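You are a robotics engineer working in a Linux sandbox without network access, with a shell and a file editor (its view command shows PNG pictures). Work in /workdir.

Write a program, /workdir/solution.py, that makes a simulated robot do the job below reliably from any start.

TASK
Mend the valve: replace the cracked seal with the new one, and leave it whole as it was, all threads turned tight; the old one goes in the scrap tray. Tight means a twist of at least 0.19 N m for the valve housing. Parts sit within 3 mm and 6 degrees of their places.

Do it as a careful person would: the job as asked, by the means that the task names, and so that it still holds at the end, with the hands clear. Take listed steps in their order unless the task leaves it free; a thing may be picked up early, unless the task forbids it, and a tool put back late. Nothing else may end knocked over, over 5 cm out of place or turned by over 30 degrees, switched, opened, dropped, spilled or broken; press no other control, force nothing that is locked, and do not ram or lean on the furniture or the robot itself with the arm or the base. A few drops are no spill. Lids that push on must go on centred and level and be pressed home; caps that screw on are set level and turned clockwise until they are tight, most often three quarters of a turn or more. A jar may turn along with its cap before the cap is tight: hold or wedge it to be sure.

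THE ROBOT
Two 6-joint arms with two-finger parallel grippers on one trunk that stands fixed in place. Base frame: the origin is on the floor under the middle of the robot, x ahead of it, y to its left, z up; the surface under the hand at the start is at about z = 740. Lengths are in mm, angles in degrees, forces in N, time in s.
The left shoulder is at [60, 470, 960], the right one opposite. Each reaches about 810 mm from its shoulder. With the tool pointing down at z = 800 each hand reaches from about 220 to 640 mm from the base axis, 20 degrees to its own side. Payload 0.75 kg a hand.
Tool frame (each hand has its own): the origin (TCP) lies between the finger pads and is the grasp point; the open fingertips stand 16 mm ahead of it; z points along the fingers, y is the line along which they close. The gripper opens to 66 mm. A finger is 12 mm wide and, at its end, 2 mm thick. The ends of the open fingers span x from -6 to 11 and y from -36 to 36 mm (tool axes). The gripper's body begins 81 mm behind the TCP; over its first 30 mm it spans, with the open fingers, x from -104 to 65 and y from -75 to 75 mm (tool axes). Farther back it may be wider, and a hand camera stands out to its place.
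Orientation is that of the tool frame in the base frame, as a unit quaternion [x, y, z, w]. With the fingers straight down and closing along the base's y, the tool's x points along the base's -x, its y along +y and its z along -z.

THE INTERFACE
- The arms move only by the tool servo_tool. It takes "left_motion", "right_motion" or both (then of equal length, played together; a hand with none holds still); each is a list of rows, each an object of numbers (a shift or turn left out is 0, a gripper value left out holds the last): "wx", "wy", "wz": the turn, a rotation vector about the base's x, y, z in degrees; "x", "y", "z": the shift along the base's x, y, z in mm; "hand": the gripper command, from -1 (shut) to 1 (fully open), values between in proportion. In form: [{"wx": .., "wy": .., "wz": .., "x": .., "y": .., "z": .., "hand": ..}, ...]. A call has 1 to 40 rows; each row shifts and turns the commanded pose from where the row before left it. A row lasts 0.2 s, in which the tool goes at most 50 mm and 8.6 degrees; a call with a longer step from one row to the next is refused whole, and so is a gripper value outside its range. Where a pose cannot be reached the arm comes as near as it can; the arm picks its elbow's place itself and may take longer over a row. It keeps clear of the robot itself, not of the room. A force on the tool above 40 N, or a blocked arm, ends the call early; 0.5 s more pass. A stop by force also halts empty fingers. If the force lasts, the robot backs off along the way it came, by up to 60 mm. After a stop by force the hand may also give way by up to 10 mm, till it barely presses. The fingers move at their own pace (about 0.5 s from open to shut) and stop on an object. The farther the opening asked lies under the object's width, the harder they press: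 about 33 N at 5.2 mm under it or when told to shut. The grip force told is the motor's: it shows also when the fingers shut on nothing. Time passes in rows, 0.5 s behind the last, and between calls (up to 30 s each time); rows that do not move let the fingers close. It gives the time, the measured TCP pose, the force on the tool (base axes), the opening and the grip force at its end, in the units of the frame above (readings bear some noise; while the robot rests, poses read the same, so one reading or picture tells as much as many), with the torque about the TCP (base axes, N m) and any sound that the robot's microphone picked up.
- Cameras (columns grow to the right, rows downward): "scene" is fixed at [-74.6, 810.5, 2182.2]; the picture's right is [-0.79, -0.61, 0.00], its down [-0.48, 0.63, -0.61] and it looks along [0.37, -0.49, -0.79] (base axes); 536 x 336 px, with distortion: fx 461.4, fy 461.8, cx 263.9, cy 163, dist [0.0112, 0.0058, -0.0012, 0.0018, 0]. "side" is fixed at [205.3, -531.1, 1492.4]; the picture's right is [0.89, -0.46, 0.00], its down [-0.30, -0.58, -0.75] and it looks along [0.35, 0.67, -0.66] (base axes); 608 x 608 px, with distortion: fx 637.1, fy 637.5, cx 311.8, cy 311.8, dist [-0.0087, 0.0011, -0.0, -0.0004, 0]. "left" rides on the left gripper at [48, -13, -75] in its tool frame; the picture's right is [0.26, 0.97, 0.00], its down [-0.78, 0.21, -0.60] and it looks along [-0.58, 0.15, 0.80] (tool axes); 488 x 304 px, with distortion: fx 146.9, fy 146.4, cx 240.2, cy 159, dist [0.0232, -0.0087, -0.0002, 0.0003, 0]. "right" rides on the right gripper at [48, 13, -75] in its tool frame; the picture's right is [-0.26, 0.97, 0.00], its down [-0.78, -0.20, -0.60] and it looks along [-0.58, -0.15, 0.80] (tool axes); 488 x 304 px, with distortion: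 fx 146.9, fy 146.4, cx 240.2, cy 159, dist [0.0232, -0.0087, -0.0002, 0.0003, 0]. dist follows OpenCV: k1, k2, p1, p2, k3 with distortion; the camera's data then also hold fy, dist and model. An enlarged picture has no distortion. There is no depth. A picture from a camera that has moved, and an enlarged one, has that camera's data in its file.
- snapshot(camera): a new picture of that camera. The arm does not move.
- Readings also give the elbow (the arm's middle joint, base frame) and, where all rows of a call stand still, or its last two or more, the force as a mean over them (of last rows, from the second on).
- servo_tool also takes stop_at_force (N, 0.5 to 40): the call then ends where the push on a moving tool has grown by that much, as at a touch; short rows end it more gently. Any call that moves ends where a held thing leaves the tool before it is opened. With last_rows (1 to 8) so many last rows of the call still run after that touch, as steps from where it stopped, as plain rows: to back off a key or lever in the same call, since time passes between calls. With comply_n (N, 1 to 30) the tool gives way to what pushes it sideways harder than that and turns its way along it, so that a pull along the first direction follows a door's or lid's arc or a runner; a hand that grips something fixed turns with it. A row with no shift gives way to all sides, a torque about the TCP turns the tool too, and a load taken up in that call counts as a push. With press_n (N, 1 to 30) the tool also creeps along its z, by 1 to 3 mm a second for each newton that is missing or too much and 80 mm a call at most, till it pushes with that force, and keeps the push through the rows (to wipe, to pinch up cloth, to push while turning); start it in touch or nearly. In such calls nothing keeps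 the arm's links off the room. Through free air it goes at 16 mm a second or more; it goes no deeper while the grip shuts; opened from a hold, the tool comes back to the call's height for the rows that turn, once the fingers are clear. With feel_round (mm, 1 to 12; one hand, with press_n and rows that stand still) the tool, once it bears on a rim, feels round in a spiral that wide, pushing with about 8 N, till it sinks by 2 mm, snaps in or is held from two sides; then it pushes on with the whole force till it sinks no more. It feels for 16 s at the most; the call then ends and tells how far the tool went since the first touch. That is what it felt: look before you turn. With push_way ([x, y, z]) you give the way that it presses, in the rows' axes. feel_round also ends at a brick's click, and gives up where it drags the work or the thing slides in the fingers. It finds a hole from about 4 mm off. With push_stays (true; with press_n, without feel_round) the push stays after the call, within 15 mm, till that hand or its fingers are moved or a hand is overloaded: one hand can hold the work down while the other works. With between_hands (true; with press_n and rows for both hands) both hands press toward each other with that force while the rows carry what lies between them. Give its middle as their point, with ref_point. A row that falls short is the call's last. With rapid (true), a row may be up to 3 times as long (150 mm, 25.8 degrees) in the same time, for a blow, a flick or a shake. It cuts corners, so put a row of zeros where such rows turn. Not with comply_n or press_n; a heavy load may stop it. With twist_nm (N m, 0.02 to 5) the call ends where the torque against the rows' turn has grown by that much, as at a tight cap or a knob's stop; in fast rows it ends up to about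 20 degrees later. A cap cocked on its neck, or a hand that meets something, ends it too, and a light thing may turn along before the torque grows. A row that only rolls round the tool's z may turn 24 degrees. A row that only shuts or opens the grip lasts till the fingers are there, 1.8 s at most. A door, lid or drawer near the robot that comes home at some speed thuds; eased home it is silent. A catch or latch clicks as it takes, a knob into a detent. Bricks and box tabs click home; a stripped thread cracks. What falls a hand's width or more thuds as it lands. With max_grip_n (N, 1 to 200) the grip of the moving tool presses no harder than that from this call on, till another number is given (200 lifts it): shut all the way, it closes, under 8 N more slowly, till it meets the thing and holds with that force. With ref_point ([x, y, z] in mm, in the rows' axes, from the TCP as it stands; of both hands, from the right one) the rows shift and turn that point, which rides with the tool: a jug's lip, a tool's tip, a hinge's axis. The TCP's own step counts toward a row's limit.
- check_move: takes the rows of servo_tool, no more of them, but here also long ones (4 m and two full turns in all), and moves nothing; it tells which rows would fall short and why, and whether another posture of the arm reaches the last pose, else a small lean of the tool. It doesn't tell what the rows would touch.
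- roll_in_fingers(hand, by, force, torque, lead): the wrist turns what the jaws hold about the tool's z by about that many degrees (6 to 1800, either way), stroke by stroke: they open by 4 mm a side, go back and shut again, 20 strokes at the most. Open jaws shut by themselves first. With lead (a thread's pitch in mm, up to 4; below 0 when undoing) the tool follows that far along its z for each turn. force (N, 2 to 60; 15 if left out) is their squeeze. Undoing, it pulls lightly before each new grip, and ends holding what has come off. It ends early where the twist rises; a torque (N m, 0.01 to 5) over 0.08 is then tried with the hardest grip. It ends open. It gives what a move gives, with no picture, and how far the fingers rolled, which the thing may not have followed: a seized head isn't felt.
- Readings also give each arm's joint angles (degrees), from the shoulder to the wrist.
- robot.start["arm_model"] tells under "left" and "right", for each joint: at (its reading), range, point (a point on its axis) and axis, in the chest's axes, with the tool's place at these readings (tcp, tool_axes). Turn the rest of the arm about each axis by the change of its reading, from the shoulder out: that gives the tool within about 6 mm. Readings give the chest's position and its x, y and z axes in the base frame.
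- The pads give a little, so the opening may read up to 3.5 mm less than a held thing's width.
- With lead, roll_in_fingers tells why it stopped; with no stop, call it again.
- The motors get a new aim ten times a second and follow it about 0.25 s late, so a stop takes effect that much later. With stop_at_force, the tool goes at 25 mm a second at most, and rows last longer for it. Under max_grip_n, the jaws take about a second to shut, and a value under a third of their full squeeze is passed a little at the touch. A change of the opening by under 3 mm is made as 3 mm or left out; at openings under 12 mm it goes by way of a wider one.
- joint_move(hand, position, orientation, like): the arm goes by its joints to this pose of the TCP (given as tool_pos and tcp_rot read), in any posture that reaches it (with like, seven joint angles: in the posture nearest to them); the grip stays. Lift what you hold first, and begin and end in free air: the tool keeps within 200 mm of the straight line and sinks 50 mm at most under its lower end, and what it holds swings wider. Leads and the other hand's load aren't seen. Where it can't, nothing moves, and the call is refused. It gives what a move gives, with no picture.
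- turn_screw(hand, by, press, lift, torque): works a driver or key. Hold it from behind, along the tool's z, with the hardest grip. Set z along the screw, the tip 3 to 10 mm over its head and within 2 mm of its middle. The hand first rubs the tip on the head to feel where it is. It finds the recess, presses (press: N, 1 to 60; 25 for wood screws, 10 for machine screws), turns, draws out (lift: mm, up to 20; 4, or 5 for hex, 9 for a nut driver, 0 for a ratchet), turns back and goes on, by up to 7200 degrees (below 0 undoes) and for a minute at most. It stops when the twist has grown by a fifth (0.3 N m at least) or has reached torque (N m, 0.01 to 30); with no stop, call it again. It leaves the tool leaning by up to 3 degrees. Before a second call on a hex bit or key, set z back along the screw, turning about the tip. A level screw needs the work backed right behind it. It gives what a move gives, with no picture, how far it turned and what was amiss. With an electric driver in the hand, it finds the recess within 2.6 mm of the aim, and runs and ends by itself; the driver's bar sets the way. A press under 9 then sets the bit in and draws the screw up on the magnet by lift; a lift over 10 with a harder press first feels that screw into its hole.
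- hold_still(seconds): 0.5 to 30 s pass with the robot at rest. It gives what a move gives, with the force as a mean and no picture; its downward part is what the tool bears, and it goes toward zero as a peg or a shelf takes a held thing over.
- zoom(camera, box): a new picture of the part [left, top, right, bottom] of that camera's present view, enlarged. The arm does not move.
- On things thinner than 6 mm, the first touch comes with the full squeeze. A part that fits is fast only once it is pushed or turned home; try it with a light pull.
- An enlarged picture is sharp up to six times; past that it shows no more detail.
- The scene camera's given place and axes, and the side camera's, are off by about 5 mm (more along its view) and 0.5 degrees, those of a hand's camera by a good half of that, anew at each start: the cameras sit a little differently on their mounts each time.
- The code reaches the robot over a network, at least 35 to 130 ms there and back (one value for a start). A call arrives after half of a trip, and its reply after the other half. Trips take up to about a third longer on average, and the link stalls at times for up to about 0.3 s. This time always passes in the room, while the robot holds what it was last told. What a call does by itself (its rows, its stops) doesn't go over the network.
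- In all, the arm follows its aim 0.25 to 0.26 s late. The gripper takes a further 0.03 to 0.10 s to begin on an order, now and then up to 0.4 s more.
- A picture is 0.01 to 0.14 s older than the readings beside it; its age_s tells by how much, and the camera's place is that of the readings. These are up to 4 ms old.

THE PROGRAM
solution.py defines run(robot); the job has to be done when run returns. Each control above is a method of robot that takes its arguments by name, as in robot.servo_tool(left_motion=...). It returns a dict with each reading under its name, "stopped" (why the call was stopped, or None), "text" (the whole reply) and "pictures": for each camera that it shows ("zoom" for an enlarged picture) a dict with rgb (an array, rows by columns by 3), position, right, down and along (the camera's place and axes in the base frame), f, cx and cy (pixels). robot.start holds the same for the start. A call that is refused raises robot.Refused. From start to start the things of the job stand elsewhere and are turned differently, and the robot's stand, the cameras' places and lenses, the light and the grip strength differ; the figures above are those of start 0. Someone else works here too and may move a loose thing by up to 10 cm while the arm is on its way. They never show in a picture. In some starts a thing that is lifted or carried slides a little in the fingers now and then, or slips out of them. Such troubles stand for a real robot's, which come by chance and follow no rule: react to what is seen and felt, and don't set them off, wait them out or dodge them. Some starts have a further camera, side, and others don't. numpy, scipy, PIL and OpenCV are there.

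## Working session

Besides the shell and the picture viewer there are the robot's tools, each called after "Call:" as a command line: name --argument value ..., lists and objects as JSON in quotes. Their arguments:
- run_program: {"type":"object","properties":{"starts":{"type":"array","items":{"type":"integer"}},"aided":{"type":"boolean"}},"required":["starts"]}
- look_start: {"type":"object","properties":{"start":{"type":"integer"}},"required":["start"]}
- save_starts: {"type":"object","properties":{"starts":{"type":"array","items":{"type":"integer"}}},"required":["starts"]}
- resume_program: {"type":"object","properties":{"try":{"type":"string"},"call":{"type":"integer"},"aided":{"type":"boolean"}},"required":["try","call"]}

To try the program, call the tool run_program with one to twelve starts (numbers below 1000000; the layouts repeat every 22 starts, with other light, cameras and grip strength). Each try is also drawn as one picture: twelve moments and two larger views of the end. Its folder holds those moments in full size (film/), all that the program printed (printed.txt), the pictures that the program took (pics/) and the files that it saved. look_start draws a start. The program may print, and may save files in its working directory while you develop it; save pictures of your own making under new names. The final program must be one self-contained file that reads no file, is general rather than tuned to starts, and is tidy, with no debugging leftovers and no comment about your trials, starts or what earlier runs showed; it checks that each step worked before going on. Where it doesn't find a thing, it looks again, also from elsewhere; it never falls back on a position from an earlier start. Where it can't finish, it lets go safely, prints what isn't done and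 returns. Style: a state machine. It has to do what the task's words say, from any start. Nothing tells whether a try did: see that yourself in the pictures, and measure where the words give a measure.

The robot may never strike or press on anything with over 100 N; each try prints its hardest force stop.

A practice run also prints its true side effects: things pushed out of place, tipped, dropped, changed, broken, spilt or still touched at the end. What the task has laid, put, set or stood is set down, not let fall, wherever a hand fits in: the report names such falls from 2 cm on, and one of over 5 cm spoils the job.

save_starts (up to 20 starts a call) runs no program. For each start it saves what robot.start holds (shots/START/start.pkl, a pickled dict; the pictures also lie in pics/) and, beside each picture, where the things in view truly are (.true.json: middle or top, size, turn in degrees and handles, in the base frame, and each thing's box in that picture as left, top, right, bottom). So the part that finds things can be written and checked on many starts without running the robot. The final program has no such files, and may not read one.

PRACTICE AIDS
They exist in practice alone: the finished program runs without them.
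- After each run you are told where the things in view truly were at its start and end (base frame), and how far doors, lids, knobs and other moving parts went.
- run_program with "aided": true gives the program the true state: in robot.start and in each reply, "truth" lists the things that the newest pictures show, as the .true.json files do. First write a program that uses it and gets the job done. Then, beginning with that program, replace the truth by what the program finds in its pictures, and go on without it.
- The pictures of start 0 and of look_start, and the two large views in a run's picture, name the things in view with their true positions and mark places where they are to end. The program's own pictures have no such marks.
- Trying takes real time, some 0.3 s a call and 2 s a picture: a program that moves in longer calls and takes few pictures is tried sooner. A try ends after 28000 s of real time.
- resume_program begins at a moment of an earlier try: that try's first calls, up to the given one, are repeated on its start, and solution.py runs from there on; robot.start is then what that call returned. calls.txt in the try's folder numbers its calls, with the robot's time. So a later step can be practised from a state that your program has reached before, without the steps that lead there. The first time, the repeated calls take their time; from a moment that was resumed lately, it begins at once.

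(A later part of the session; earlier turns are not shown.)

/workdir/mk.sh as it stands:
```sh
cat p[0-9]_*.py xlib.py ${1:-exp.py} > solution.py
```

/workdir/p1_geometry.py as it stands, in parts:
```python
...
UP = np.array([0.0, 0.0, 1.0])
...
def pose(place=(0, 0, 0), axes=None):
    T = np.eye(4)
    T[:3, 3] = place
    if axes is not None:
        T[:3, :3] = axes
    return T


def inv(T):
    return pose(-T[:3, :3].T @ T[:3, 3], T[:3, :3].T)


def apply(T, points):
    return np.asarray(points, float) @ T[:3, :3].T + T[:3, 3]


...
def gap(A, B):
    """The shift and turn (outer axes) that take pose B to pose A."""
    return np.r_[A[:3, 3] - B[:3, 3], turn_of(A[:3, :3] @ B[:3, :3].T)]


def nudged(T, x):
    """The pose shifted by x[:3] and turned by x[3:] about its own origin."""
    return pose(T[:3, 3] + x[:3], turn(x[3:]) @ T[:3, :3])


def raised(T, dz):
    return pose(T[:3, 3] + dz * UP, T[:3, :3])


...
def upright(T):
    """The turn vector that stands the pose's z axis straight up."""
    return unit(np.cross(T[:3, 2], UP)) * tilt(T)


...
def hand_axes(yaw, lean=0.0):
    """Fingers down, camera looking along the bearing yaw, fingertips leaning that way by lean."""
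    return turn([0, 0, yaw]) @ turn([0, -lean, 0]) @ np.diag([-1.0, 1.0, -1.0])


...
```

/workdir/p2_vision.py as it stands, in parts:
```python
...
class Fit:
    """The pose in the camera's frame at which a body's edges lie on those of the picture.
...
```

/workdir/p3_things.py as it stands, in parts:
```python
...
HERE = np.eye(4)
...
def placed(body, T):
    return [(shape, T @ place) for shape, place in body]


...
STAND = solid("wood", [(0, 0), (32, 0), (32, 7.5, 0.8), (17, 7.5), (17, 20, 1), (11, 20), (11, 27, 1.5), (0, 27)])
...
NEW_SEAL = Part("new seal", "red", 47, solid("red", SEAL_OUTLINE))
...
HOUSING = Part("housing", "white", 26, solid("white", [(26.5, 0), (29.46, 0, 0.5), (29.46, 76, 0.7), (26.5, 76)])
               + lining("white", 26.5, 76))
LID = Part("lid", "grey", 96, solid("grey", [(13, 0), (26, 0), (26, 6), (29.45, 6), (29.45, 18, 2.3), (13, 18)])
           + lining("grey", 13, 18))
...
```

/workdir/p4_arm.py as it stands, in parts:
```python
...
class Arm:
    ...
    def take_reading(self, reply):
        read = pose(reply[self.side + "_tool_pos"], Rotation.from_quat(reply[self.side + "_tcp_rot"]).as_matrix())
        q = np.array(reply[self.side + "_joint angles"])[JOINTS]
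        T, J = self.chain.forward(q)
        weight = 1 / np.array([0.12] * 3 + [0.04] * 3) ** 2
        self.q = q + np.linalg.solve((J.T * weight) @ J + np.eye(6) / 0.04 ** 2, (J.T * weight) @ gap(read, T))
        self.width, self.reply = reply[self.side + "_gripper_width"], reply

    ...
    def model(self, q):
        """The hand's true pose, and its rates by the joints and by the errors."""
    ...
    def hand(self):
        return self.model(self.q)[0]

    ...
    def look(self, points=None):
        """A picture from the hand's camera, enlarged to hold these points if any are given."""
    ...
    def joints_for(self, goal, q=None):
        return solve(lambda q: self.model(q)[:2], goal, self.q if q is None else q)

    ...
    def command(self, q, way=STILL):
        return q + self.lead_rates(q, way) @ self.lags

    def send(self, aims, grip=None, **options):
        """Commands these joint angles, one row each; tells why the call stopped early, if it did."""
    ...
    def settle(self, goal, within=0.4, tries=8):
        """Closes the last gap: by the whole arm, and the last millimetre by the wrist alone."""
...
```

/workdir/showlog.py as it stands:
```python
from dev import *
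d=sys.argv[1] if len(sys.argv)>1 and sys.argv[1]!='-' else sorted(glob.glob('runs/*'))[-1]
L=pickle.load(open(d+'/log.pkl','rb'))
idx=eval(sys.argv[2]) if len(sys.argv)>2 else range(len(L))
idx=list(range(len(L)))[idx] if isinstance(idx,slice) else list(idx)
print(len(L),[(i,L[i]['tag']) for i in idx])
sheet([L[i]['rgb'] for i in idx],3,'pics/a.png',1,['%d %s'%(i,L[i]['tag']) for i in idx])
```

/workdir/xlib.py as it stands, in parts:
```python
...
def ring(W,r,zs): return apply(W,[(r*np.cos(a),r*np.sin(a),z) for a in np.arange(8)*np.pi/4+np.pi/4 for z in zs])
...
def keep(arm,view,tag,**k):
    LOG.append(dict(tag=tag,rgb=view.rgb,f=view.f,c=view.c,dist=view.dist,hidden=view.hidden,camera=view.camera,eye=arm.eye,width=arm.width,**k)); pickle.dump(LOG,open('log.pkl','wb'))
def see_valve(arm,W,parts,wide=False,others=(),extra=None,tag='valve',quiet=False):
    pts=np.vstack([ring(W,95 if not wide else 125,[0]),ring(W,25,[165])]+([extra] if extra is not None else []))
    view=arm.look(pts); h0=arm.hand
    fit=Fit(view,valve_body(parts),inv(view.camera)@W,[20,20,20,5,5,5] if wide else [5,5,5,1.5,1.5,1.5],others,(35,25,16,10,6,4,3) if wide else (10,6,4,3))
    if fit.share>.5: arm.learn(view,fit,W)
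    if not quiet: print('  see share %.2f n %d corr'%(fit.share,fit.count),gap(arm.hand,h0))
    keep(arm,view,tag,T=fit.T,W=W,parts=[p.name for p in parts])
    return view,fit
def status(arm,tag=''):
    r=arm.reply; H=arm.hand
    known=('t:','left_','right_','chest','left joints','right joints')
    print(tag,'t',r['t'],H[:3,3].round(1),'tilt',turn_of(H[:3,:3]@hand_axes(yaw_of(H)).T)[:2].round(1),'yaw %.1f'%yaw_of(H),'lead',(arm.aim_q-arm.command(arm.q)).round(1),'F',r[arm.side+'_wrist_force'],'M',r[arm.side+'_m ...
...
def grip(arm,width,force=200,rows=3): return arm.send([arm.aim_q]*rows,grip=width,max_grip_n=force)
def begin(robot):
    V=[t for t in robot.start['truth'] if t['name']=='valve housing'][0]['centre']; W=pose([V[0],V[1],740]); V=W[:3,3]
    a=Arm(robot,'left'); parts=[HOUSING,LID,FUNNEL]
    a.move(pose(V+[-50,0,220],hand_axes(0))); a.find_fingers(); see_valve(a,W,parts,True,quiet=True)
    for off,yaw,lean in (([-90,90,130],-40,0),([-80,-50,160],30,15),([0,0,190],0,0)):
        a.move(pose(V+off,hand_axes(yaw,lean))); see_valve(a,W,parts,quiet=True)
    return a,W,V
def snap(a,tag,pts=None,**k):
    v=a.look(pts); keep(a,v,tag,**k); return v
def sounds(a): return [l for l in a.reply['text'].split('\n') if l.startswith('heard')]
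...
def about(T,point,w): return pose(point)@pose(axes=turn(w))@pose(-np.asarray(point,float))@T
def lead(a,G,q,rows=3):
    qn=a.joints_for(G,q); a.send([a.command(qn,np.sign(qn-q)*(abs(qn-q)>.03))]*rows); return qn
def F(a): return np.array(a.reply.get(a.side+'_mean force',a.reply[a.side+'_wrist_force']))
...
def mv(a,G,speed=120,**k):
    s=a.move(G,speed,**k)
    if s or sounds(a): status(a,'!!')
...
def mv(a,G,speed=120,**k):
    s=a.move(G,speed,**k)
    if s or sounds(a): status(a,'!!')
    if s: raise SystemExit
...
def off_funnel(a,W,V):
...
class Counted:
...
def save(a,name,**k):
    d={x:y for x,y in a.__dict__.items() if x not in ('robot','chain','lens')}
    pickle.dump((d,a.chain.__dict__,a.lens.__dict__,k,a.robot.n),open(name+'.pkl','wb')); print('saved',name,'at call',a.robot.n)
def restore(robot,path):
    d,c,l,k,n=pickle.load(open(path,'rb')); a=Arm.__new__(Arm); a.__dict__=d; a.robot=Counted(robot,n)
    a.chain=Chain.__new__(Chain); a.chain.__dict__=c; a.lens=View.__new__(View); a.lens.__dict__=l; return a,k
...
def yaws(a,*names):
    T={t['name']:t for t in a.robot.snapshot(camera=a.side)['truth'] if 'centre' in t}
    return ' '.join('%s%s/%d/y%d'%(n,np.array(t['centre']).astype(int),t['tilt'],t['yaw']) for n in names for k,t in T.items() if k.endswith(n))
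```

Call:
resume_program --try "040_start1" --call 398 --aided true

```text
start 1: the program ran to its end; ended at 664 s after 29 calls; force stops 0; side effects: fv worn is still touched; picture: runs/042_start1/film.png
truly, at the start (base frame, mm): valve piston middle [520.0, 310.0, 822.0], turned -90.0 degrees; new seal middle [532.0, 38.0, 762.0], turned -80.0 degrees; valve housing middle [520.0, 310.0, 804.0], turned -90.0 degrees; housing lid middle [520.0, 310.0, 845.0], turned -90.0 degrees; overflow funnel middle [520.0, 310.0, 884.0], turned -90.0 degrees; cracked seal middle [520.0, 310.0, 789.0], turned -90.0 degrees; scrap top [520.0, -180.0, 744.0], turned -90.0 degrees; seal stand middle [532.0, 38.0, 753.0], turned -80.0 degrees; scrap tray middle [520.0, -180.0, 752.0], turned -90.0 degrees
truly, at the end (base frame, mm): valve piston middle [398.0, 16.0, 912.0], turned -127.0 degrees; new seal middle [532.0, 38.0, 762.0], turned -80.0 degrees; backing collar middle [320.0, 348.0, 748.0], turned -92.0 degrees; valve float middle [573.0, 460.0, 752.0], turned -92.0 degrees; valve housing middle [422.0, 571.0, 778.0], turned -27.0 degrees; housing lid middle [471.0, 459.0, 749.0], turned -90.0 degrees; overflow funnel middle [372.0, 439.0, 759.0], turned -90.0 degrees; cracked seal middle [399.0, 16.0, 880.0], turned -138.0 degrees; scrap top [520.0, -180.0, 744.0], turned -90.0 degrees; seal stand middle [532.0, 38.0, 753.0], turned -80.0 degrees; scrap tray middle [520.0, -180.0, 752.0], turned -90.0 degrees; leaflet middle [760.0, 78.0, 873.0], turned -92.0 degrees
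cracked seal[401  17 890]/2/y-138 piston[400  18 922]/2/y-138
4 [-0.2 -0.2 -0.  -0.1 -0.   3.4] cracked seal[401  17 890]/2/y-138 piston[400  18 922]/2/y-135 [ 0.33  0.14 -0.19] []
8 [-0.3 -0.5 -0.  -0.1 -0.   7.2] cracked seal[401  17 890]/2/y-138 piston[400  17 922]/2/y-131 [-0.11 -0.13 -0.22] []
12 [-0.6 -0.5 -0.6 -0.1  0.1 11.4] cracked seal[401  17 889]/2/y-138 piston[400  18 922]/2/y-126 [ 0.27  0.17 -0.17] []
open cracked seal[401  17 890]/2/y-138 piston[400  18 922]/2/y-126 []
wait cracked seal[401  17 890]/2/y-138 piston[400  18 922]/2/y-126
(5, 0, 0) cracked seal[406  17 890]/2/y-138 piston[405  18 922]/2/y-126 []
(-5, 0, 0) cracked seal[397  16 887]/2/y-138 piston[396  17 919]/2/y-126 []
(0, 5, 0) cracked seal[401  22 890]/2/y-138 piston[401  23 922]/2/y-126 []
(0, -5, 0) cracked seal[401  13 887]/2/y-138 piston[400  14 920]/2/y-126 []
(0, 0, 8) cracked seal[401  17 896]/2/y-138 piston[400  17 928]/2/y-127 []
(0, 0, -8) cracked seal[400  16 883]/1/y-138 piston[399  17 915]/2/y-127 []
(0, 0, 8) cracked seal[400  16 898]/2/y-138 piston[399  17 930]/2/y-127 []
(0, 0, -8) cracked seal[399  16 880]/2/y-138 piston[398  16 912]/2/y-127 []
```

```bash
cd /workdir && awk '/^def run/{f=1} f' runs/033_start1/solution.py; tail -30 runs/033_start1/calls.txt | cut -c1-150; grep -l -i pop runs/*/calls.txt | head
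```

```text
def run(robot):
    a,k=restore(robot,'/workdir/runs/028_start1/seal.pkl'); W=k['W']; V=W[:3,3]
    at=lambda off,yaw=0: pose(V+off,hand_axes(yaw))
    a.settle(at([0,0,150])); mv(a,at([0,0,105]),40); a.settle(at([0,0,105])); grip(a,0,200,5); status(a,'tube')
    rise_to(a,at([0,0,135]),2); mv(a,at([0,0,180])); print(where(a,V,'piston','cracked seal'))
    P=T_of(a,V); snap(a,'held',apply(a.hand,ring(HERE,30,[-30,60])))
    Hs=np.array([422-520,571-310,0.])
    mv(a,at(Hs+[0,0,180])); a.settle(at(Hs+[0,0,165])); print(where(a,V,'piston','cracked seal','housing'))
    mv(a,at(Hs+[0,0,142]),30); a.settle(at(Hs+[0,9,142])); print(where(a,V,'piston','cracked seal','housing'))
    snap(a,'held',apply(a.hand,ring(HERE,40,[-30,80]))); save(a,'over',W=W)
    q=a.q; H=a.hand
    def show(tag): print(tag,gap(a.hand,H).round(1)[:3],where(a,V,'cracked seal','piston','housing'),F(a).round(),sounds(a) or '',a.reply['stopped'] or '')
    for z in np.arange(6,44,3.0):
        q=lead(a,raised(H,-z),q,3); s=sounds(a); show(z)
        if s or a.reply['stopped']: break
    snap(a,'end',apply(a.hand,ring(HERE,40,[-30,80])))
363 587.7 s servo_tool
364 587.8 s snapshot
365 587.9 s zoom
366 589.1 s servo_tool
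367 589.1 s snapshot
368 590.3 s servo_tool
369 590.4 s snapshot
370 591.6 s servo_tool
371 591.6 s snapshot
372 592.8 s servo_tool
373 592.9 s snapshot
374 594.1 s servo_tool
375 594.1 s snapshot
376 595.3 s servo_tool
377 595.4 s snapshot
378 596.6 s servo_tool
379 596.7 s snapshot
380 597.9 s servo_tool
381 598.0 s snapshot
382 599.1 s servo_tool
383 599.2 s snapshot
384 600.6 s servo_tool
385 600.6 s snapshot
386 601.8 s servo_tool
387 601.9 s snapshot
388 603.1 s servo_tool
389 603.1 s snapshot
390 604.5 s servo_tool
391 604.5 s snapshot
392 604.6 s zoom
```

```bash
cd /workdir && cat > exp.py <<'EOF'
def run(robot):
    a,k=restore(robot,'/workdir/runs/040_start1/twoa.pkl'); b,k=restore(robot,'/workdir/runs/040_start1/twob.pkl'); b.robot=a.robot; T=k['T']; P=a.hand[:3,3]
    a.take_reading(b.reply)
    A=a.hand; q=a.q; H=b.hand
    lead(b,raised(H,15),b.q,3); a.take_reading(b.reply)
    for z in np.arange(5,80,5.0):
        q=lead(a,raised(A,-z),q,3); s=sounds(a); b.take_reading(a.reply)
        print(z,gap(a.hand,A).round(1),gap(b.hand,H).round(1),yaws(b,'cracked seal','piston'),F(a).round(),np.round(a.reply['right_wrist_force']),s or '',a.reply['stopped'] or '')
        if a.reply['stopped'] or s: break
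    snap(b,'right',ring(T,30,[-5,75]))
EOF
sh mk.sh
```

```text
(no output)
```

Call:
resume_program --try "040_start1" --call 398 --aided true

```text
start 1: the program ran to its end; ended at 668 s after 32 calls; force stops 0; side effects: fv worn is still touched; fv piston is still touched; picture: runs/043_start1/film.png
truly, at the start (base frame, mm): valve piston middle [520.0, 310.0, 822.0], turned -90.0 degrees; new seal middle [532.0, 38.0, 762.0], turned -80.0 degrees; valve housing middle [520.0, 310.0, 804.0], turned -90.0 degrees; housing lid middle [520.0, 310.0, 845.0], turned -90.0 degrees; overflow funnel middle [520.0, 310.0, 884.0], turned -90.0 degrees; cracked seal middle [520.0, 310.0, 789.0], turned -90.0 degrees; scrap top [520.0, -180.0, 744.0], turned -90.0 degrees; seal stand middle [532.0, 38.0, 753.0], turned -80.0 degrees; scrap tray middle [520.0, -180.0, 752.0], turned -90.0 degrees
truly, at the end (base frame, mm): valve piston middle [402.0, 10.0, 866.0], turned -138.0 degrees; new seal middle [532.0, 38.0, 762.0], turned -80.0 degrees; backing collar middle [320.0, 348.0, 748.0], turned -92.0 degrees; valve float middle [573.0, 460.0, 752.0], turned -92.0 degrees; valve housing middle [422.0, 571.0, 778.0], turned -27.0 degrees; housing lid middle [471.0, 459.0, 749.0], turned -90.0 degrees; overflow funnel middle [372.0, 439.0, 759.0], turned -90.0 degrees; cracked seal middle [400.0, 10.0, 885.0], turned -138.0 degrees; scrap top [520.0, -180.0, 744.0], turned -90.0 degrees; seal stand middle [532.0, 38.0, 753.0], turned -80.0 degrees; scrap tray middle [520.0, -180.0, 752.0], turned -90.0 degrees; leaflet middle [760.0, 78.0, 873.0], turned -92.0 degrees
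1.6  1.  -1.6  0.5 -0. ] cracked seal[400  15 891]/3/y-138 piston[399  16 923]/3/y-138 [ 16. -24.   9.] [  9.  12. -16.]  
10.0 [-0.9 -1.5  0.7 -1.  -0.5 -0.1] [-0.7 -2.2  0.7 -1.7  0.6 -0.1] cracked seal[401  15 891]/3/y-138 piston[400  16 923]/3/y-138 [ 17. -24.  12.] [  7.   9. -16.]  
15.0 [-0.6 -1.8  0.3 -1.4 -0.8 -0.1] [-0.3 -2.9  0.3 -1.8  0.6 -0.1] cracked seal[401  14 890]/3/y-138 piston[400  15 923]/3/y-138 [ 16. -24.  14.] [  8.   9. -14.]  
20.0 [-0.4 -2.6 -0.6 -1.8 -0.9 -0.1] [ 0.  -3.8 -0.4 -1.9  0.7 -0.2] cracked seal[402  13 889]/3/y-138 piston[400  15 922]/4/y-138 [ 14. -21.  15.] [  9.   9. -15.]  
25.0 [-0.2 -3.7 -2.1 -2.2 -1.2 -0.2] [ 0.5 -5.4 -1.7 -2.   1.  -0.4] cracked seal[402  12 888]/3/y-138 piston[401  13 920]/4/y-138 [ 15. -22.  17.] [  7.   7. -16.]  
30.0 [ 0.  -3.8 -5.7 -2.4 -1.4 -0. ] [ 0.3 -5.6 -2.1 -2.   1.1 -0.4] cracked seal[402  12 888]/3/y-138 piston[401  13 917]/4/y-138 [ 15. -22.  18.] [  6.   6. -16.]  
35.0 [ 0.6 -4.4 -9.8 -2.5 -1.4 -0.1] [ 0.1 -5.8 -2.4 -2.1  1.2 -0.4] cracked seal[402  11 888]/3/y-138 piston[401  13 913]/4/y-138 [ 15. -22.  18.] [  6.   5. -16.]  
40.0 [  0.2  -4.7 -13.5  -2.6  -1.5  -0.1] [-0.  -6.  -2.8 -2.2  1.2 -0.4] cracked seal[401  11 887]/3/y-138 piston[401  12 909]/4/y-138 [ 15. -22.  19.] [  7.   5. -16.]  
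45.0 [  0.6  -5.1 -17.1  -2.7  -1.6  -0. ] [-0.1 -6.3 -3.1 -2.2  1.3 -0.5] cracked seal[401  11 887]/3/y-138 piston[402  12 905]/4/y-138 [ 14. -20.  18.] [  5.   5. -16.]  
50.0 [  0.9  -5.2 -26.1  -2.5  -1.7  -0.1] [-0.2 -6.4 -3.5 -2.3  1.3 -0.5] cracked seal[401  11 887]/3/y-138 piston[402  12 897]/4/y-138 [  9. -14.  19.] [  4.   4. -14.]  
55.0 [  1.1  -5.7 -28.4  -2.6  -1.7  -0.1] [-0.1 -6.7 -3.7 -2.3  1.4 -0.5] cracked seal[401  10 886]/3/y-139 piston[402  11 894]/4/y-138 [  7. -11.  19.] [  4.   3. -15.]  
60.0 [  0.5  -5.4 -42.4  -1.9  -1.1  -0.1] [-1.3 -6.1 -3.9 -2.3  1.4 -0.4] cracked seal[400  11 886]/3/y-138 piston[401  11 880]/4/y-138 [ 3. -6. 17.] [  3.   3. -16.]  
65.0 [  0.6  -5.8 -47.4  -1.8  -1.   -0.1] [-1.4 -6.2 -4.  -2.4  1.4 -0.4] cracked seal[400  11 886]/3/y-138 piston[401  11 875]/3/y-138 [ 3. -6. 18.] [  4.   3. -15.]  
70.0 [  1.1  -6.4 -51.4  -1.9  -1.   -0.1] [-1.3 -6.3 -4.2 -2.4  1.4 -0.3] cracked seal[400  11 886]/3/y-138 piston[401  11 871]/3/y-138 [ 5. -9. 19.] [  3.   2. -15.]  
75.0 [  1.2  -6.9 -56.3  -2.   -1.1  -0.1] [-1.3 -6.7 -5.  -2.6  1.5 -0.4] cracked seal[400  10 885]/3/y-138 piston[402  10 866]/4/y-138 [  9. -15.  21.] [  3.   3. -16.]
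```

```bash
cd /workdir && awk '/^def run/{f=1} f' runs/034_start3/solution.py; cat dev.py | head -80
```

```text
def run(robot):
    a,W,V=begin(Counted(robot))
    N=np.array([368,131,740.]); at=lambda off,yaw=0,lean=0: pose(N+off,hand_axes(yaw,lean))
    def views(tag,P):
        for off,yaw,lean in (([-30,60,45],-50,20),([-20,0,90],-20,0),([-40,-40,40],20,15)):
            mv(a,pose(P+off+[0,0,60],hand_axes(yaw,lean))); mv(a,pose(P+off,hand_axes(yaw,lean))); snap(a,tag,ring(pose(P),42,[0,30]),W=pose(P))
        mv(a,pose(P+[0,0,90],hand_axes(-20)))
    mv(a,at([0,0,200],-20)); views('stand',N)
    a.settle(at([0,0,40],-20)); snap(a,'above',ring(pose(N),42,[0,30]),W=pose(N)); mv(a,at([0,0,18],-20),30); grip(a,0,10,8); status(a,'seal')
    mv(a,at([0,0,60],-20),30); print(where(a,N,'new seal','stand')); snap(a,'held',apply(a.hand,ring(HERE,30,[-6,0])))
    mv(a,at([0,100,60],-20)); mv(a,at([0,100,10],-20)); mv(a,at([0,100,-2],-20),20,free=False); grip(a,66); mv(a,at([0,100,90],-20)); print(where(a,N,'new seal','stand'))
    views('flat',N+[0,100,0]); views('empty',N)
    mv(a,pose(V+[-100,0,250],hand_axes(0)))
    b=Arm(robot,'right'); T=V+[0,-490,0]
    mv(b,pose(T+[-60,0,180],hand_axes(0))); print(b.find_fingers())
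    for off,yaw,lean in (([-60,0,180],0,0),([-80,-60,90],35,15),([-60,60,90],-30,15),([0,0,100],0,0)):
        mv(b,pose(T+off,hand_axes(yaw,lean))); snap(b,'tray',ring(pose(T),95,[0,25]),W=pose(T))
    mv(b,pose([420,-60,850],hand_axes(30,45))); mv(a,pose([420,150,900],hand_axes(-30,0)))
    for c,box in (('side',[150,100,500,450]),('scene',[200,120,360,260])):
        try: r=robot.zoom(camera=c,box=box); LOG.append(dict(tag=c,rgb=r['pictures']['zoom']['rgb']))
        except robot.Refused: pass
    snap(a,'other'); snap(b,'other')
import numpy as np, cv2, json, pickle, glob, sys, os, time
np.set_printoptions(precision=2,suppress=True,linewidth=200)
def load_lib(*parts):
    ns={}
    for f in sorted(glob.glob('/workdir/p[0-9]_*.py')):
        if not parts or int(os.path.basename(f)[1]) in parts: exec(compile(open(f).read(),f,'exec'),ns)
    return ns
def load_pic(path):
    d=json.load(open(path[:-4]+'.json'))
    d['rgb']=cv2.imread(path)[:,:,::-1].copy()
    return d
def sheet(ims,cols,path,scale=1,labels=None):
    h=max(i.shape[0] for i in ims);w=max(i.shape[1] for i in ims)
    out=np.zeros(((len(ims)+cols-1)//cols*h,cols*w,3),np.uint8)
    for k,i in enumerate(ims):
        i=np.ascontiguousarray(i)
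        if labels: i=i.copy(); cv2.putText(i,str(labels[k]),(4,16),0,0.55,(255,255,0),1,cv2.LINE_AA)
        out[k//cols*h:k//cols*h+i.shape[0],k%cols*w:k%cols*w+i.shape[1]]=i
    if scale!=1: out=cv2.resize(out,None,fx=scale,fy=scale,interpolation=cv2.INTER_AREA if scale<1 else cv2.INTER_CUBIC)
    cv2.imwrite(path,out[:,:,::-1])
def draw(view,fits,scale=2):
    im=cv2.resize(view.rgb,None,fx=scale,fy=scale,interpolation=cv2.INTER_CUBIC)
    if view.hidden.any():
        cs,_=cv2.findContours(cv2.resize(view.hidden,None,fx=scale,fy=scale,interpolation=cv2.INTER_NEAREST),cv2.RETR_LIST,cv2.CHAIN_APPROX_NONE); cv2.drawContours(im,cs,-1,(0,200,200),1)
    for f in fits if isinstance(fits,list) else [fits]:
        if f is None or not hasattr(f,'marks'): continue
        for u,g in zip(f.marks,f.good):
            cv2.circle(im,tuple(int(v) for v in ((u+.5)*scale-.5)*16),14,(255,0,255) if g else (255,255,0),-1,cv2.LINE_AA,4)
    return im
```

View /workdir/runs/043_start1/film.png

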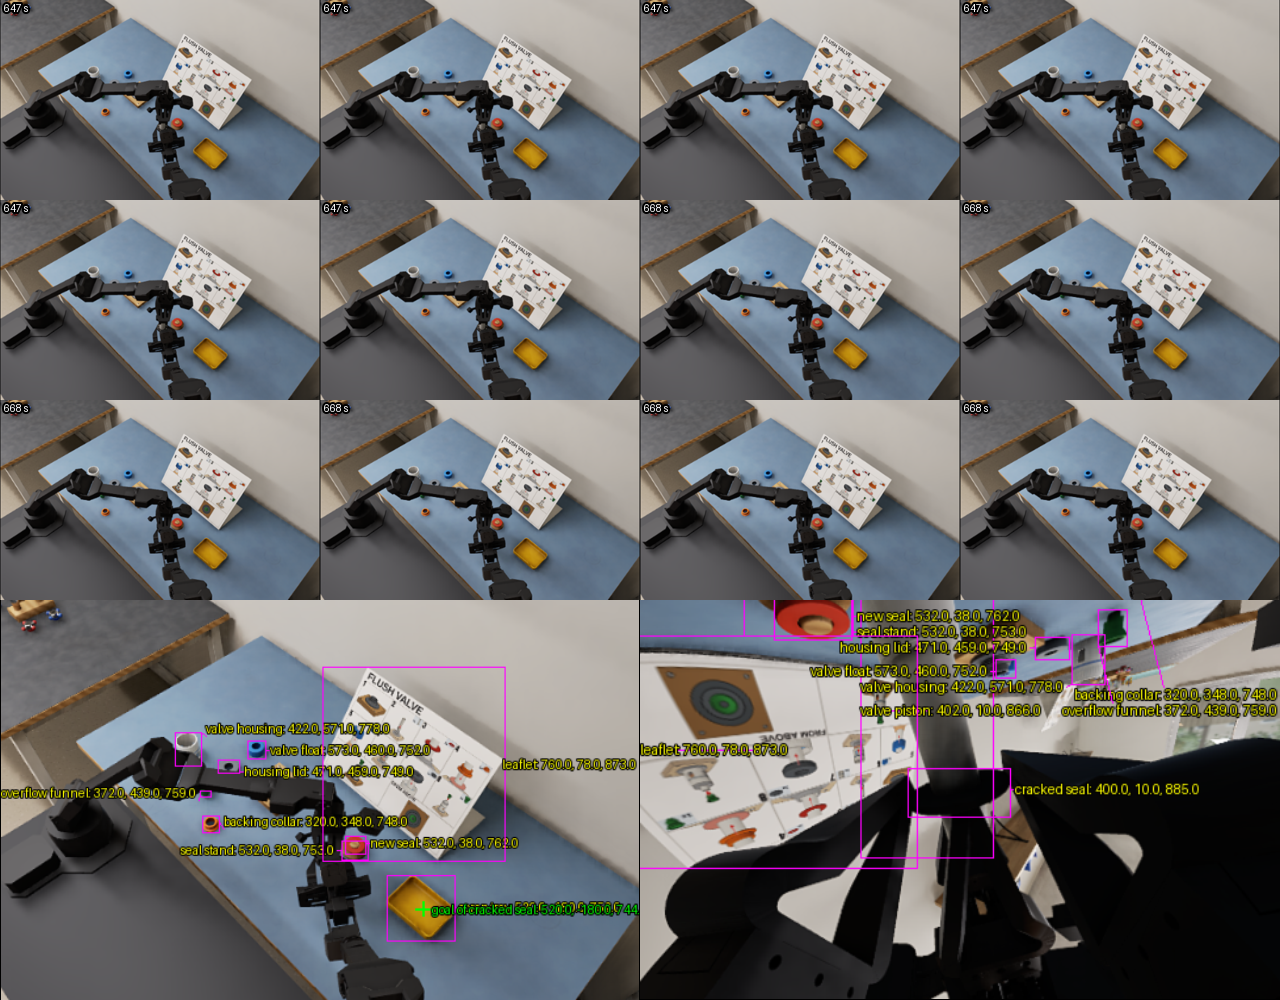

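```bash
cd /workdir && cat >> xlib.py <<'EOF'
def in_hand(a,part,guess,tag='held',spread=(3,3,3,4,4,.01)):
    top=max(s.a[:,1].max() for s,_ in part.body)
    v=a.look(apply(a.hand@guess,ring(HERE,36,[0,top])))
    f=Fit(v,part.body,inv(a.eye)@guess,spread,(),(16,10,6,4,3)); keep(a,v,tag,T=f.T,part=part.name)
    G=a.eye@f.T; print('  in hand',part.name,'%.2f'%f.share,gap(G,guess).round(2)); return G
EOF
cat > exp.py <<'EOF'
def run(robot):
    a,W,V=begin(Counted(robot))
    at=lambda off,yaw=0: pose(V+off,hand_axes(yaw))
    off_funnel(a,W,V)
    N=np.array([368,131,740.]); an=lambda off,yaw=-20,lean=0: pose(N+off,hand_axes(yaw,lean))
    mv(a,an([0,0,200])); mv(a,an([0,0,70]))
    v=a.look(ring(pose(N),42,[0,30])); f=Fit(v,STAND+placed(NEW_SEAL.body,pose([0,0,20])),inv(v.camera)@pose(N),[6,6,4,1,1,.01],(),(25,16,10,6,4,3)); keep(a,v,'stand')
    S=v.camera@f.T; print(f.share,S[:3,3]); N=S[:3,3]
    a.settle(an([0,0,35])); mv(a,an([0,0,18]),30); a.settle(an([0,0,18])); grip(a,0,20,8); status(a,'seal')
    G=inv(a.hand)@pose(N+[0,0,20])
    mv(a,an([0,0,60]),30); G=in_hand(a,NEW_SEAL,G); mv(a,an([0,0,190]))
    mv(a,at([0,0,190])); see_valve(a,W,[HOUSING,LID]); G=in_hand(a,NEW_SEAL,G)
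    def over(z):
        H=at([0,0,0]); T=H@G; H=about(H,T[:3,3],upright(T)); return pose(H[:3,3]+V+[0,0,z]-T[:3,3],H[:3,:3])
    mv(a,over(145),40); see_valve(a,W,[HOUSING,LID]); a.settle(over(139)); snap(a,'above',ring(W,35,[120,145]))
    print(yaws(a,'new seal','piston')); save(a,'above',W=W,G=G)
    q=a.q
    for z in np.arange(137,112,-2.0):
        q=lead(a,over(z),q,3); print(z,gap(a.hand,over(z)).round(1)[:3],yaws(a,'new seal','piston'),F(a).round(),sounds(a) or '')
        if z==125: snap(a,'on',ring(W,35,[110,145])); save(a,'on',W=W,G=G)
    mv(a,over(128),20,free=False); print(yaws(a,'new seal','piston'))
    grip(a,66); print(yaws(a,'new seal','piston')); snap(a,'end',ring(W,35,[110,145]))
EOF
sh mk.sh
```

```text
(no output)
```

Call:
run_program --starts '[3]' --aided true

```text
start 3: the program ran to its end; ended at 135 s after 96 calls; force stops 0; side effects: none; picture: runs/044_start3/film.png
truly, at the start (base frame, mm): valve piston middle [520.0, 310.0, 822.0], turned -90.0 degrees; new seal middle [368.0, 131.0, 762.0], turned -86.0 degrees; backing collar middle [520.0, 310.0, 799.0], turned -90.0 degrees; valve housing middle [520.0, 310.0, 804.0], turned -90.0 degrees; housing lid middle [520.0, 310.0, 845.0], turned -90.0 degrees; overflow funnel middle [520.0, 310.0, 884.0], turned -90.0 degrees; cracked seal middle [520.0, 310.0, 789.0], turned -90.0 degrees; scrap top [520.0, -180.0, 744.0], turned -90.0 degrees; seal stand middle [368.0, 131.0, 753.0], turned -86.0 degrees; scrap tray middle [520.0, -180.0, 752.0], turned -90.0 degrees
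truly, at the end (base frame, mm): valve piston middle [519.0, 310.0, 822.0], turned -91.0 degrees; new seal middle [520.0, 310.0, 871.0], turned -69.0 degrees; backing collar middle [519.0, 310.0, 799.0], turned -91.0 degrees; valve housing middle [520.0, 310.0, 804.0], turned -90.0 degrees; housing lid middle [520.0, 310.0, 845.0], turned -90.0 degrees; overflow funnel middle [371.0, 439.0, 759.0], turned -90.0 degrees; cracked seal middle [519.0, 310.0, 789.0], turned -91.0 degrees; scrap top [520.0, -180.0, 744.0], turned -90.0 degrees; seal stand middle [367.0, 131.0, 753.0], turned -86.0 degrees; leaflet middle [758.0, 148.0, 873.0], turned -97.0 degrees; scrap tray middle [520.0, -180.0, 752.0], turned -90.0 degrees
funnel 5.0 funnel[ -1   1 181]/0 piston[ 0  0 82]/1 lid[  0   0 105]/0
0.863481228668942 [367.4  131.56 740.55]
seal t 88.0 [367.3 131.2 760.1] tilt [ 0.1 -0. ] yaw -19.9 lead [-0.   0.  -0.  -0.1  0.1 -0.1] F [0.7, -1.1, -0.9] M [0.02, -0.07, -0.02] w 48.7 18.0  
  in hand new seal 0.97 [ 0.93 -0.4  -0.62 -0.1  -0.13 -0.  ]
  see share 0.67 n 205 corr [-0.1  -0.03  0.17 -0.01 -0.01 -0.01]
  in hand new seal 1.00 [ 0.01 -0.02  0.05 -0.05  0.01 -0.  ]
  see share 0.71 n 188 corr [ 0.12  0.2   0.22 -0.07 -0.01  0.02]
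new seal[521 310 881]/0/y-66 piston[520 310 822]/1/y-91
saved above at call 64
137.0 [ 0.7 -0.3 -0.8] new seal[521 310 877]/0/y-66 piston[520 310 822]/1/y-91 [0. 0. 4.] 
135.0 [ 0.6 -0.4 -0.1] new seal[521 310 876]/0/y-66 piston[520 310 822]/1/y-91 [-1.  1.  4.] 
133.0 [ 1.  -0.5  1.5] new seal[521 310 876]/0/y-66 piston[520 310 822]/1/y-91 [ 2. -0.  8.] 
131.0 [ 1.7 -0.6  3.2] new seal[522 309 876]/1/y-66 piston[520 310 822]/1/y-91 [ 7. -2. 11.] 
129.0 [ 1.9 -0.6  4.4] new seal[522 309 875]/4/y-66 piston[521 310 822]/1/y-91 [10. -3. 14.] 
127.0 [ 2.4 -0.7  6.3] new seal[523 309 875]/4/y-66 piston[521 310 822]/1/y-91 [10. -3. 15.] 
125.0 [ 2.5 -0.8  8.1] new seal[523 309 875]/5/y-66 piston[521 310 822]/1/y-91 [ 8. -3. 16.] 
saved on at call 79
123.0 [ 2.6 -0.9  8.8] new seal[523 309 874]/10/y-67 piston[521 310 822]/1/y-91 [ 9. -3. 17.] 
121.0 [ 2.6 -0.9  9.5] new seal[523 309 873]/13/y-67 piston[521 310 822]/1/y-91 [ 7. -2. 18.] 
119.0 [ 2.5 -0.8 10.2] new seal[523 309 872]/18/y-68 piston[521 310 822]/1/y-91 [ 7. -3. 17.] 
117.0 [ 2.7 -0.8 12. ] new seal[523 309 872]/19/y-68 piston[521 310 822]/1/y-91 [-1.  1. 17.] 
115.0 [ 2.6 -0.7 13.7] new seal[523 309 871]/20/y-68 piston[521 310 822]/1/y-91 [ 2. -1. 20.] 
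113.0 [ 2.7 -0.5 14.6] new seal[522 309 871]/23/y-69 piston[521 310 822]/1/y-91 [ 0. -1. 21.] 
new seal[520 310 871]/22/y-69 piston[519 310 822]/1/y-92
new seal[520 310 871]/23/y-69 piston[519 310 822]/1/y-91
```

```bash
cd /workdir && python3 showlog.py - "slice(-9,None)"
```

```text
16 [(7, 'funnel'), (8, 'stand'), (9, 'held'), (10, 'valve'), (11, 'held'), (12, 'valve'), (13, 'above'), (14, 'on'), (15, 'end')]
```

View /workdir/pics/a.png

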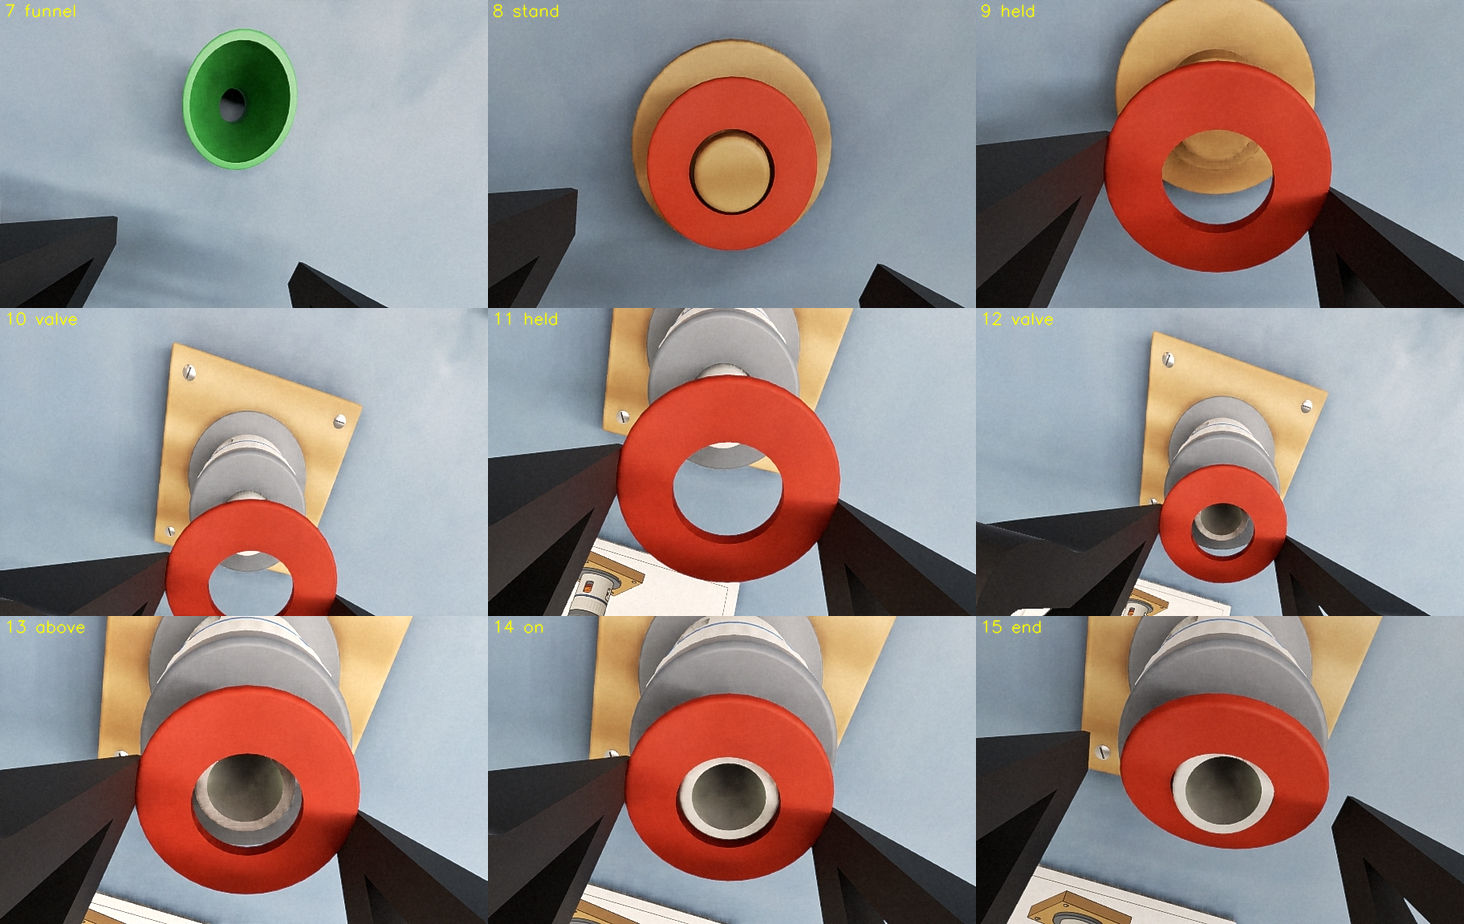

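```bash
cd /workdir && cat > an13.py <<'EOF'
from dev import *
for side in ('left','right'):
  for r in ('032_start1','033_start1','040_start1','043_start1','044_start3','028_start1'):
    try: S=[s for s in pickle.load(open('runs/%s/sent.pkl'%r,'rb')) if s['side']==side and not s['stopped']]
    except Exception as e: continue
    if len(S)<8: continue
    tau=[];d=[]
    for s in S:
        J=s['J']; Jl=J[:3]/1000*180/np.pi; Ja=J[3:]
        tau.append(Jl.T@s['F1']+Ja.T@s['M']); d.append(np.radians(s['aim']-s['cmd']))
    tau=np.array(tau); d=np.array(d); out=[]
    for j in range(6):
        A=np.c_[d[:,j],np.ones(len(d))]; c=np.linalg.lstsq(A,tau[:,j],rcond=None)[0]
        out.append('%7.1f(%.2f sd %.2f rng %.1f°)'%(c[0],c[1],(tau[:,j]-A@c).std(),np.degrees(np.ptp(d[:,j]))))
    print(side,r,len(S),' '.join(out))
EOF
python3 an13.py
```

```text
left 033_start1 37  -126.3(0.11 sd 0.30 rng 0.5°)  -176.4(0.35 sd 0.86 rng 4.0°)  -344.7(0.12 sd 1.55 rng 1.7°)   -47.8(0.03 sd 0.10 rng 0.4°)   -24.9(-0.19 sd 0.74 rng 0.7°)    -0.4(0.01 sd 0.03 rng 0.8°)
left 043_start1 15   131.0(1.08 sd 0.26 rng 0.1°)  -108.6(-6.76 sd 0.93 rng 3.3°)     9.7(-8.37 sd 1.29 rng 1.4°)   -22.5(0.06 sd 0.09 rng 0.2°)   -56.4(-4.17 sd 1.55 rng 1.0°)     2.3(0.01 sd 0.02 rng 0.1°)
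left 044_start3 62   -36.5(-0.04 sd 0.33 rng 0.6°)  -217.8(0.34 sd 1.39 rng 3.7°)  -293.0(-0.19 sd 1.90 rng 1.8°)   -10.7(-0.01 sd 0.12 rng 1.2°)    21.4(-0.16 sd 1.00 rng 1.5°)    -4.3(-0.00 sd 0.03 rng 1.2°)
right 040_start1 23   128.5(0.06 sd 0.32 rng 0.3°)  -204.9(0.03 sd 0.91 rng 5.7°)  -319.6(2.43 sd 2.14 rng 1.3°)    -7.8(-0.02 sd 0.07 rng 0.7°)  -313.5(1.20 sd 1.23 rng 1.0°)     3.0(-0.01 sd 0.04 rng 0.6°)
```

```bash
cd /workdir && cat > an13.py <<'EOF'
from dev import *
for side,r,n in (('left','032_start1',12),('left','033_start1',13),('left','044_start3',16),('left','043_start1',15),('right','040_start1',10)):
    try: S=[s for s in pickle.load(open('runs/%s/sent.pkl'%r,'rb')) if s['side']==side and not s['stopped']]
    except Exception as e: print(e); continue
    print(r,side,'z lever mm/deg',S[-1]['J'][2],'x',S[-1]['J'][0],'y',S[-1]['J'][1])
    for s in S[-n::2]: print('  ',(s['aim']-s['cmd']).round(2),s['F1'].round(),s['M'])
EOF
python3 an13.py
```

```text
[Errno 2] No such file or directory: 'runs/032_start1/sent.pkl'
033_start1 left z lever mm/deg [ 0.   -6.82 -4.62 -0.1  -0.24  0.  ] x [ 1.92 -1.43 -6.12  0.66 -3.38  0.  ] y [-6.55 -0.39 -1.67 -2.69 -0.82  0.  ]
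   [-0.01  1.06  0.37 -0.1  -0.13  0.  ] [0. 0. 4.] [-0.09  0.09  0.04]
   [-0.01  1.31  0.63 -0.11 -0.34  0.05] [ 2. -0. 13.] [-0.18  0.44  0.06]
   [-0.    1.83  0.61 -0.07 -0.4   0.03] [ 0. -1. 14.] [-0.12  0.41 -0.01]
   [-0.08  2.18  0.8  -0.18 -0.34  0.01] [ 3. -2. 20.] [-0.19  0.52 -0.04]
   [-0.24  2.69  0.91 -0.16 -0.46 -0.23] [ 1. -1. 22.] [-0.18  0.53  0.01]
   [-0.35  3.11  1.01 -0.2  -0.38 -0.18] [ 2. -2. 25.] [-0.1   0.43  0.04]
   [-0.36  3.57  1.2  -0.25 -0.31 -0.17] [-2. -3. 27.] [0.02 0.49 0.06]
044_start3 left z lever mm/deg [-0.   -8.6  -4.96 -0.06 -0.03  0.  ] x [-2.82 -1.27 -4.95 -1.12 -3.28  0.  ] y [-8.12  0.45  1.76 -3.07  1.19  0.  ]
   [-0.02  0.01  0.05  0.1  -0.03 -0.04] [-4.  2. -3.] [-0.08 -0.22 -0.03]
   [ 0.02  1.    0.64 -0.08 -0.33 -0.25] [-1. -0.  5.] [ 0.13  0.29 -0.01]
   [ 0.01  1.24  0.91 -0.04 -0.55 -0.26] [ 6. -2. 10.] [0.03 0.38 0.04]
   [ 0.02  1.56  0.98 -0.03 -0.6  -0.27] [10. -2. 15.] [0.03 0.48 0.05]
   [ 0.01  1.89  0.94 -0.04 -0.66 -0.27] [10. -3. 17.] [0.09 0.49 0.02]
   [ 0.01  2.14  0.8  -0.02 -0.59 -0.28] [ 7. -2. 17.] [0.1  0.52 0.05]
   [ 0.03  2.47  0.93 -0.01 -0.95 -0.27] [ 1. -1. 19.] [0.15 0.5  0.04]
   [ 0.   -0.1   0.25 -0.09 -0.3   0.05] [-5.  2. -2.] [-0.07 -0.15  0.01]
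043_start1 left z lever mm/deg [ -0.   -10.06  -5.43  -0.13  -0.19   0.  ] x [-8.11 -0.6  -2.13 -2.82 -2.02  0.  ] y [-5.96  0.83  2.98 -2.01  2.84  0.  ]
   [-0.08 -0.67  0.63 -0.21 -0.4  -0.  ] [ 17. -27.  10.] [0.41 0.22 0.  ]
   [-0.07  0.32  0.59 -0.25 -0.29 -0.04] [ 16. -24.  13.] [0.42 0.23 0.  ]
   [-0.12  0.8   1.18 -0.33 -0.46  0.03] [ 14. -21.  17.] [0.3  0.35 0.04]
   [-0.1   1.13  0.99 -0.34 -0.19 -0.06] [ 14. -22.  17.] [0.27 0.31 0.01]
   [-0.14  1.38  1.06 -0.33 -0.28 -0.11] [ 15. -22.  18.] [ 0.22  0.37 -0.02]
   [-0.2   2.52  0.82 -0.15  0.02 -0.06] [  7. -11.  19.] [0.29 0.34 0.01]
   [-0.2   2.43  1.46 -0.27 -0.46 -0.09] [ 2. -4. 18.] [0.26 0.29 0.02]
   [-0.19  2.45  1.64 -0.35 -0.43 -0.06] [  9. -15.  21.] [0.36 0.27 0.05]
040_start1 right z lever mm/deg [  0.   -10.12  -6.57  -0.02  -3.37   0.  ] x [-8.3  -0.6  -2.87  1.72 -0.54  0.  ] y [ 5.78 -0.87 -4.15 -1.22 -0.72 -0.  ]
   [-0.02 -0.03  0.12 -0.24  0.08  0.09] [0. 1. 0.] [-0.34  0.18  0.07]
   [-0.04 -2.12  0.45 -0.06 -0.07 -0.03] [  8.  10. -15.] [ 0.22 -0.2   0.04]
   [-0.02 -2.95  0.16  0.1  -0.26 -0.07] [ 10.  14. -20.] [ 0.21 -0.14 -0.03]
   [-0.01 -4.02 -0.22  0.   -0.22 -0.09] [  8.  14. -28.] [ 0.22 -0.14 -0.06]
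   [ 0.02 -4.98 -0.57  0.1  -0.66 -0.13] [  8.  10. -33.] [ 0.18 -0.26  0.06]
```

```bash
cd /workdir && cat >> xlib.py <<'EOF'
STIFF=np.array([150,240,280,60,200,60.])
def yielding(a,d): return np.degrees(np.degrees(a.model(a.q)[1][:3].T@d)/1000/STIFF)
def shove(a,goal,d,most=25,step=2,show=None,force=0,rows=2):
    d=np.array(d,float); off=np.zeros(6); stuck=0
    for i in range(200):
        H=a.hand; left=(goal[:3,3]-H[:3,3])@d
        if left<0.4: return force
        side=gap(pose(goal[:3,3]-left*d,goal[:3,:3]),H); off=np.clip(0.9*off+0.4*side,-3,3) if i else off
        q=a.joints_for(nudged(pose(goal[:3,3]-max(left-step,0)*d,goal[:3,:3]),off))
        s=a.send([a.command(q,np.clip((q-a.q)/.05,-1,1))+force*yielding(a,d)]*rows)
        went=(a.hand[:3,3]-H[:3,3])@d; snd=sounds(a)
        if show: print('  left %.1f went %.1f f %.1f side'%(left,went,force),side.round(1)[[0,1,3,4]],F(a).round(),show(),snd or '',s or '')
        if s: return None
        stuck=stuck+1 if force>=most and went<0.3 else 0
        if stuck>2: return None
        force=float(np.clip(force+1.0*(min(step,left)-went),0,most))
EOF
cat > exp.py <<'EOF'
def run(robot):
    a,k=restore(robot,'/workdir/runs/044_start3/above.pkl'); W=k['W']; G=k['G']; V=W[:3,3]
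    at=lambda off,yaw=0: pose(V+off,hand_axes(yaw))
    def over(z):
        H=at([-0.7,0,0]); T=H@G; H=about(H,T[:3,3],upright(T)); return pose(H[:3,3]+V+[-0.7,0,z]-T[:3,3],H[:3,:3])
    grip(a,0,200); a.settle(over(139))
    shove(a,over(118),-UP,25,1.5,lambda: yaws(a,'new seal','piston')); snap(a,'on',ring(W,35,[110,145]))
EOF
sh mk.sh
```

```text
(no output)
```

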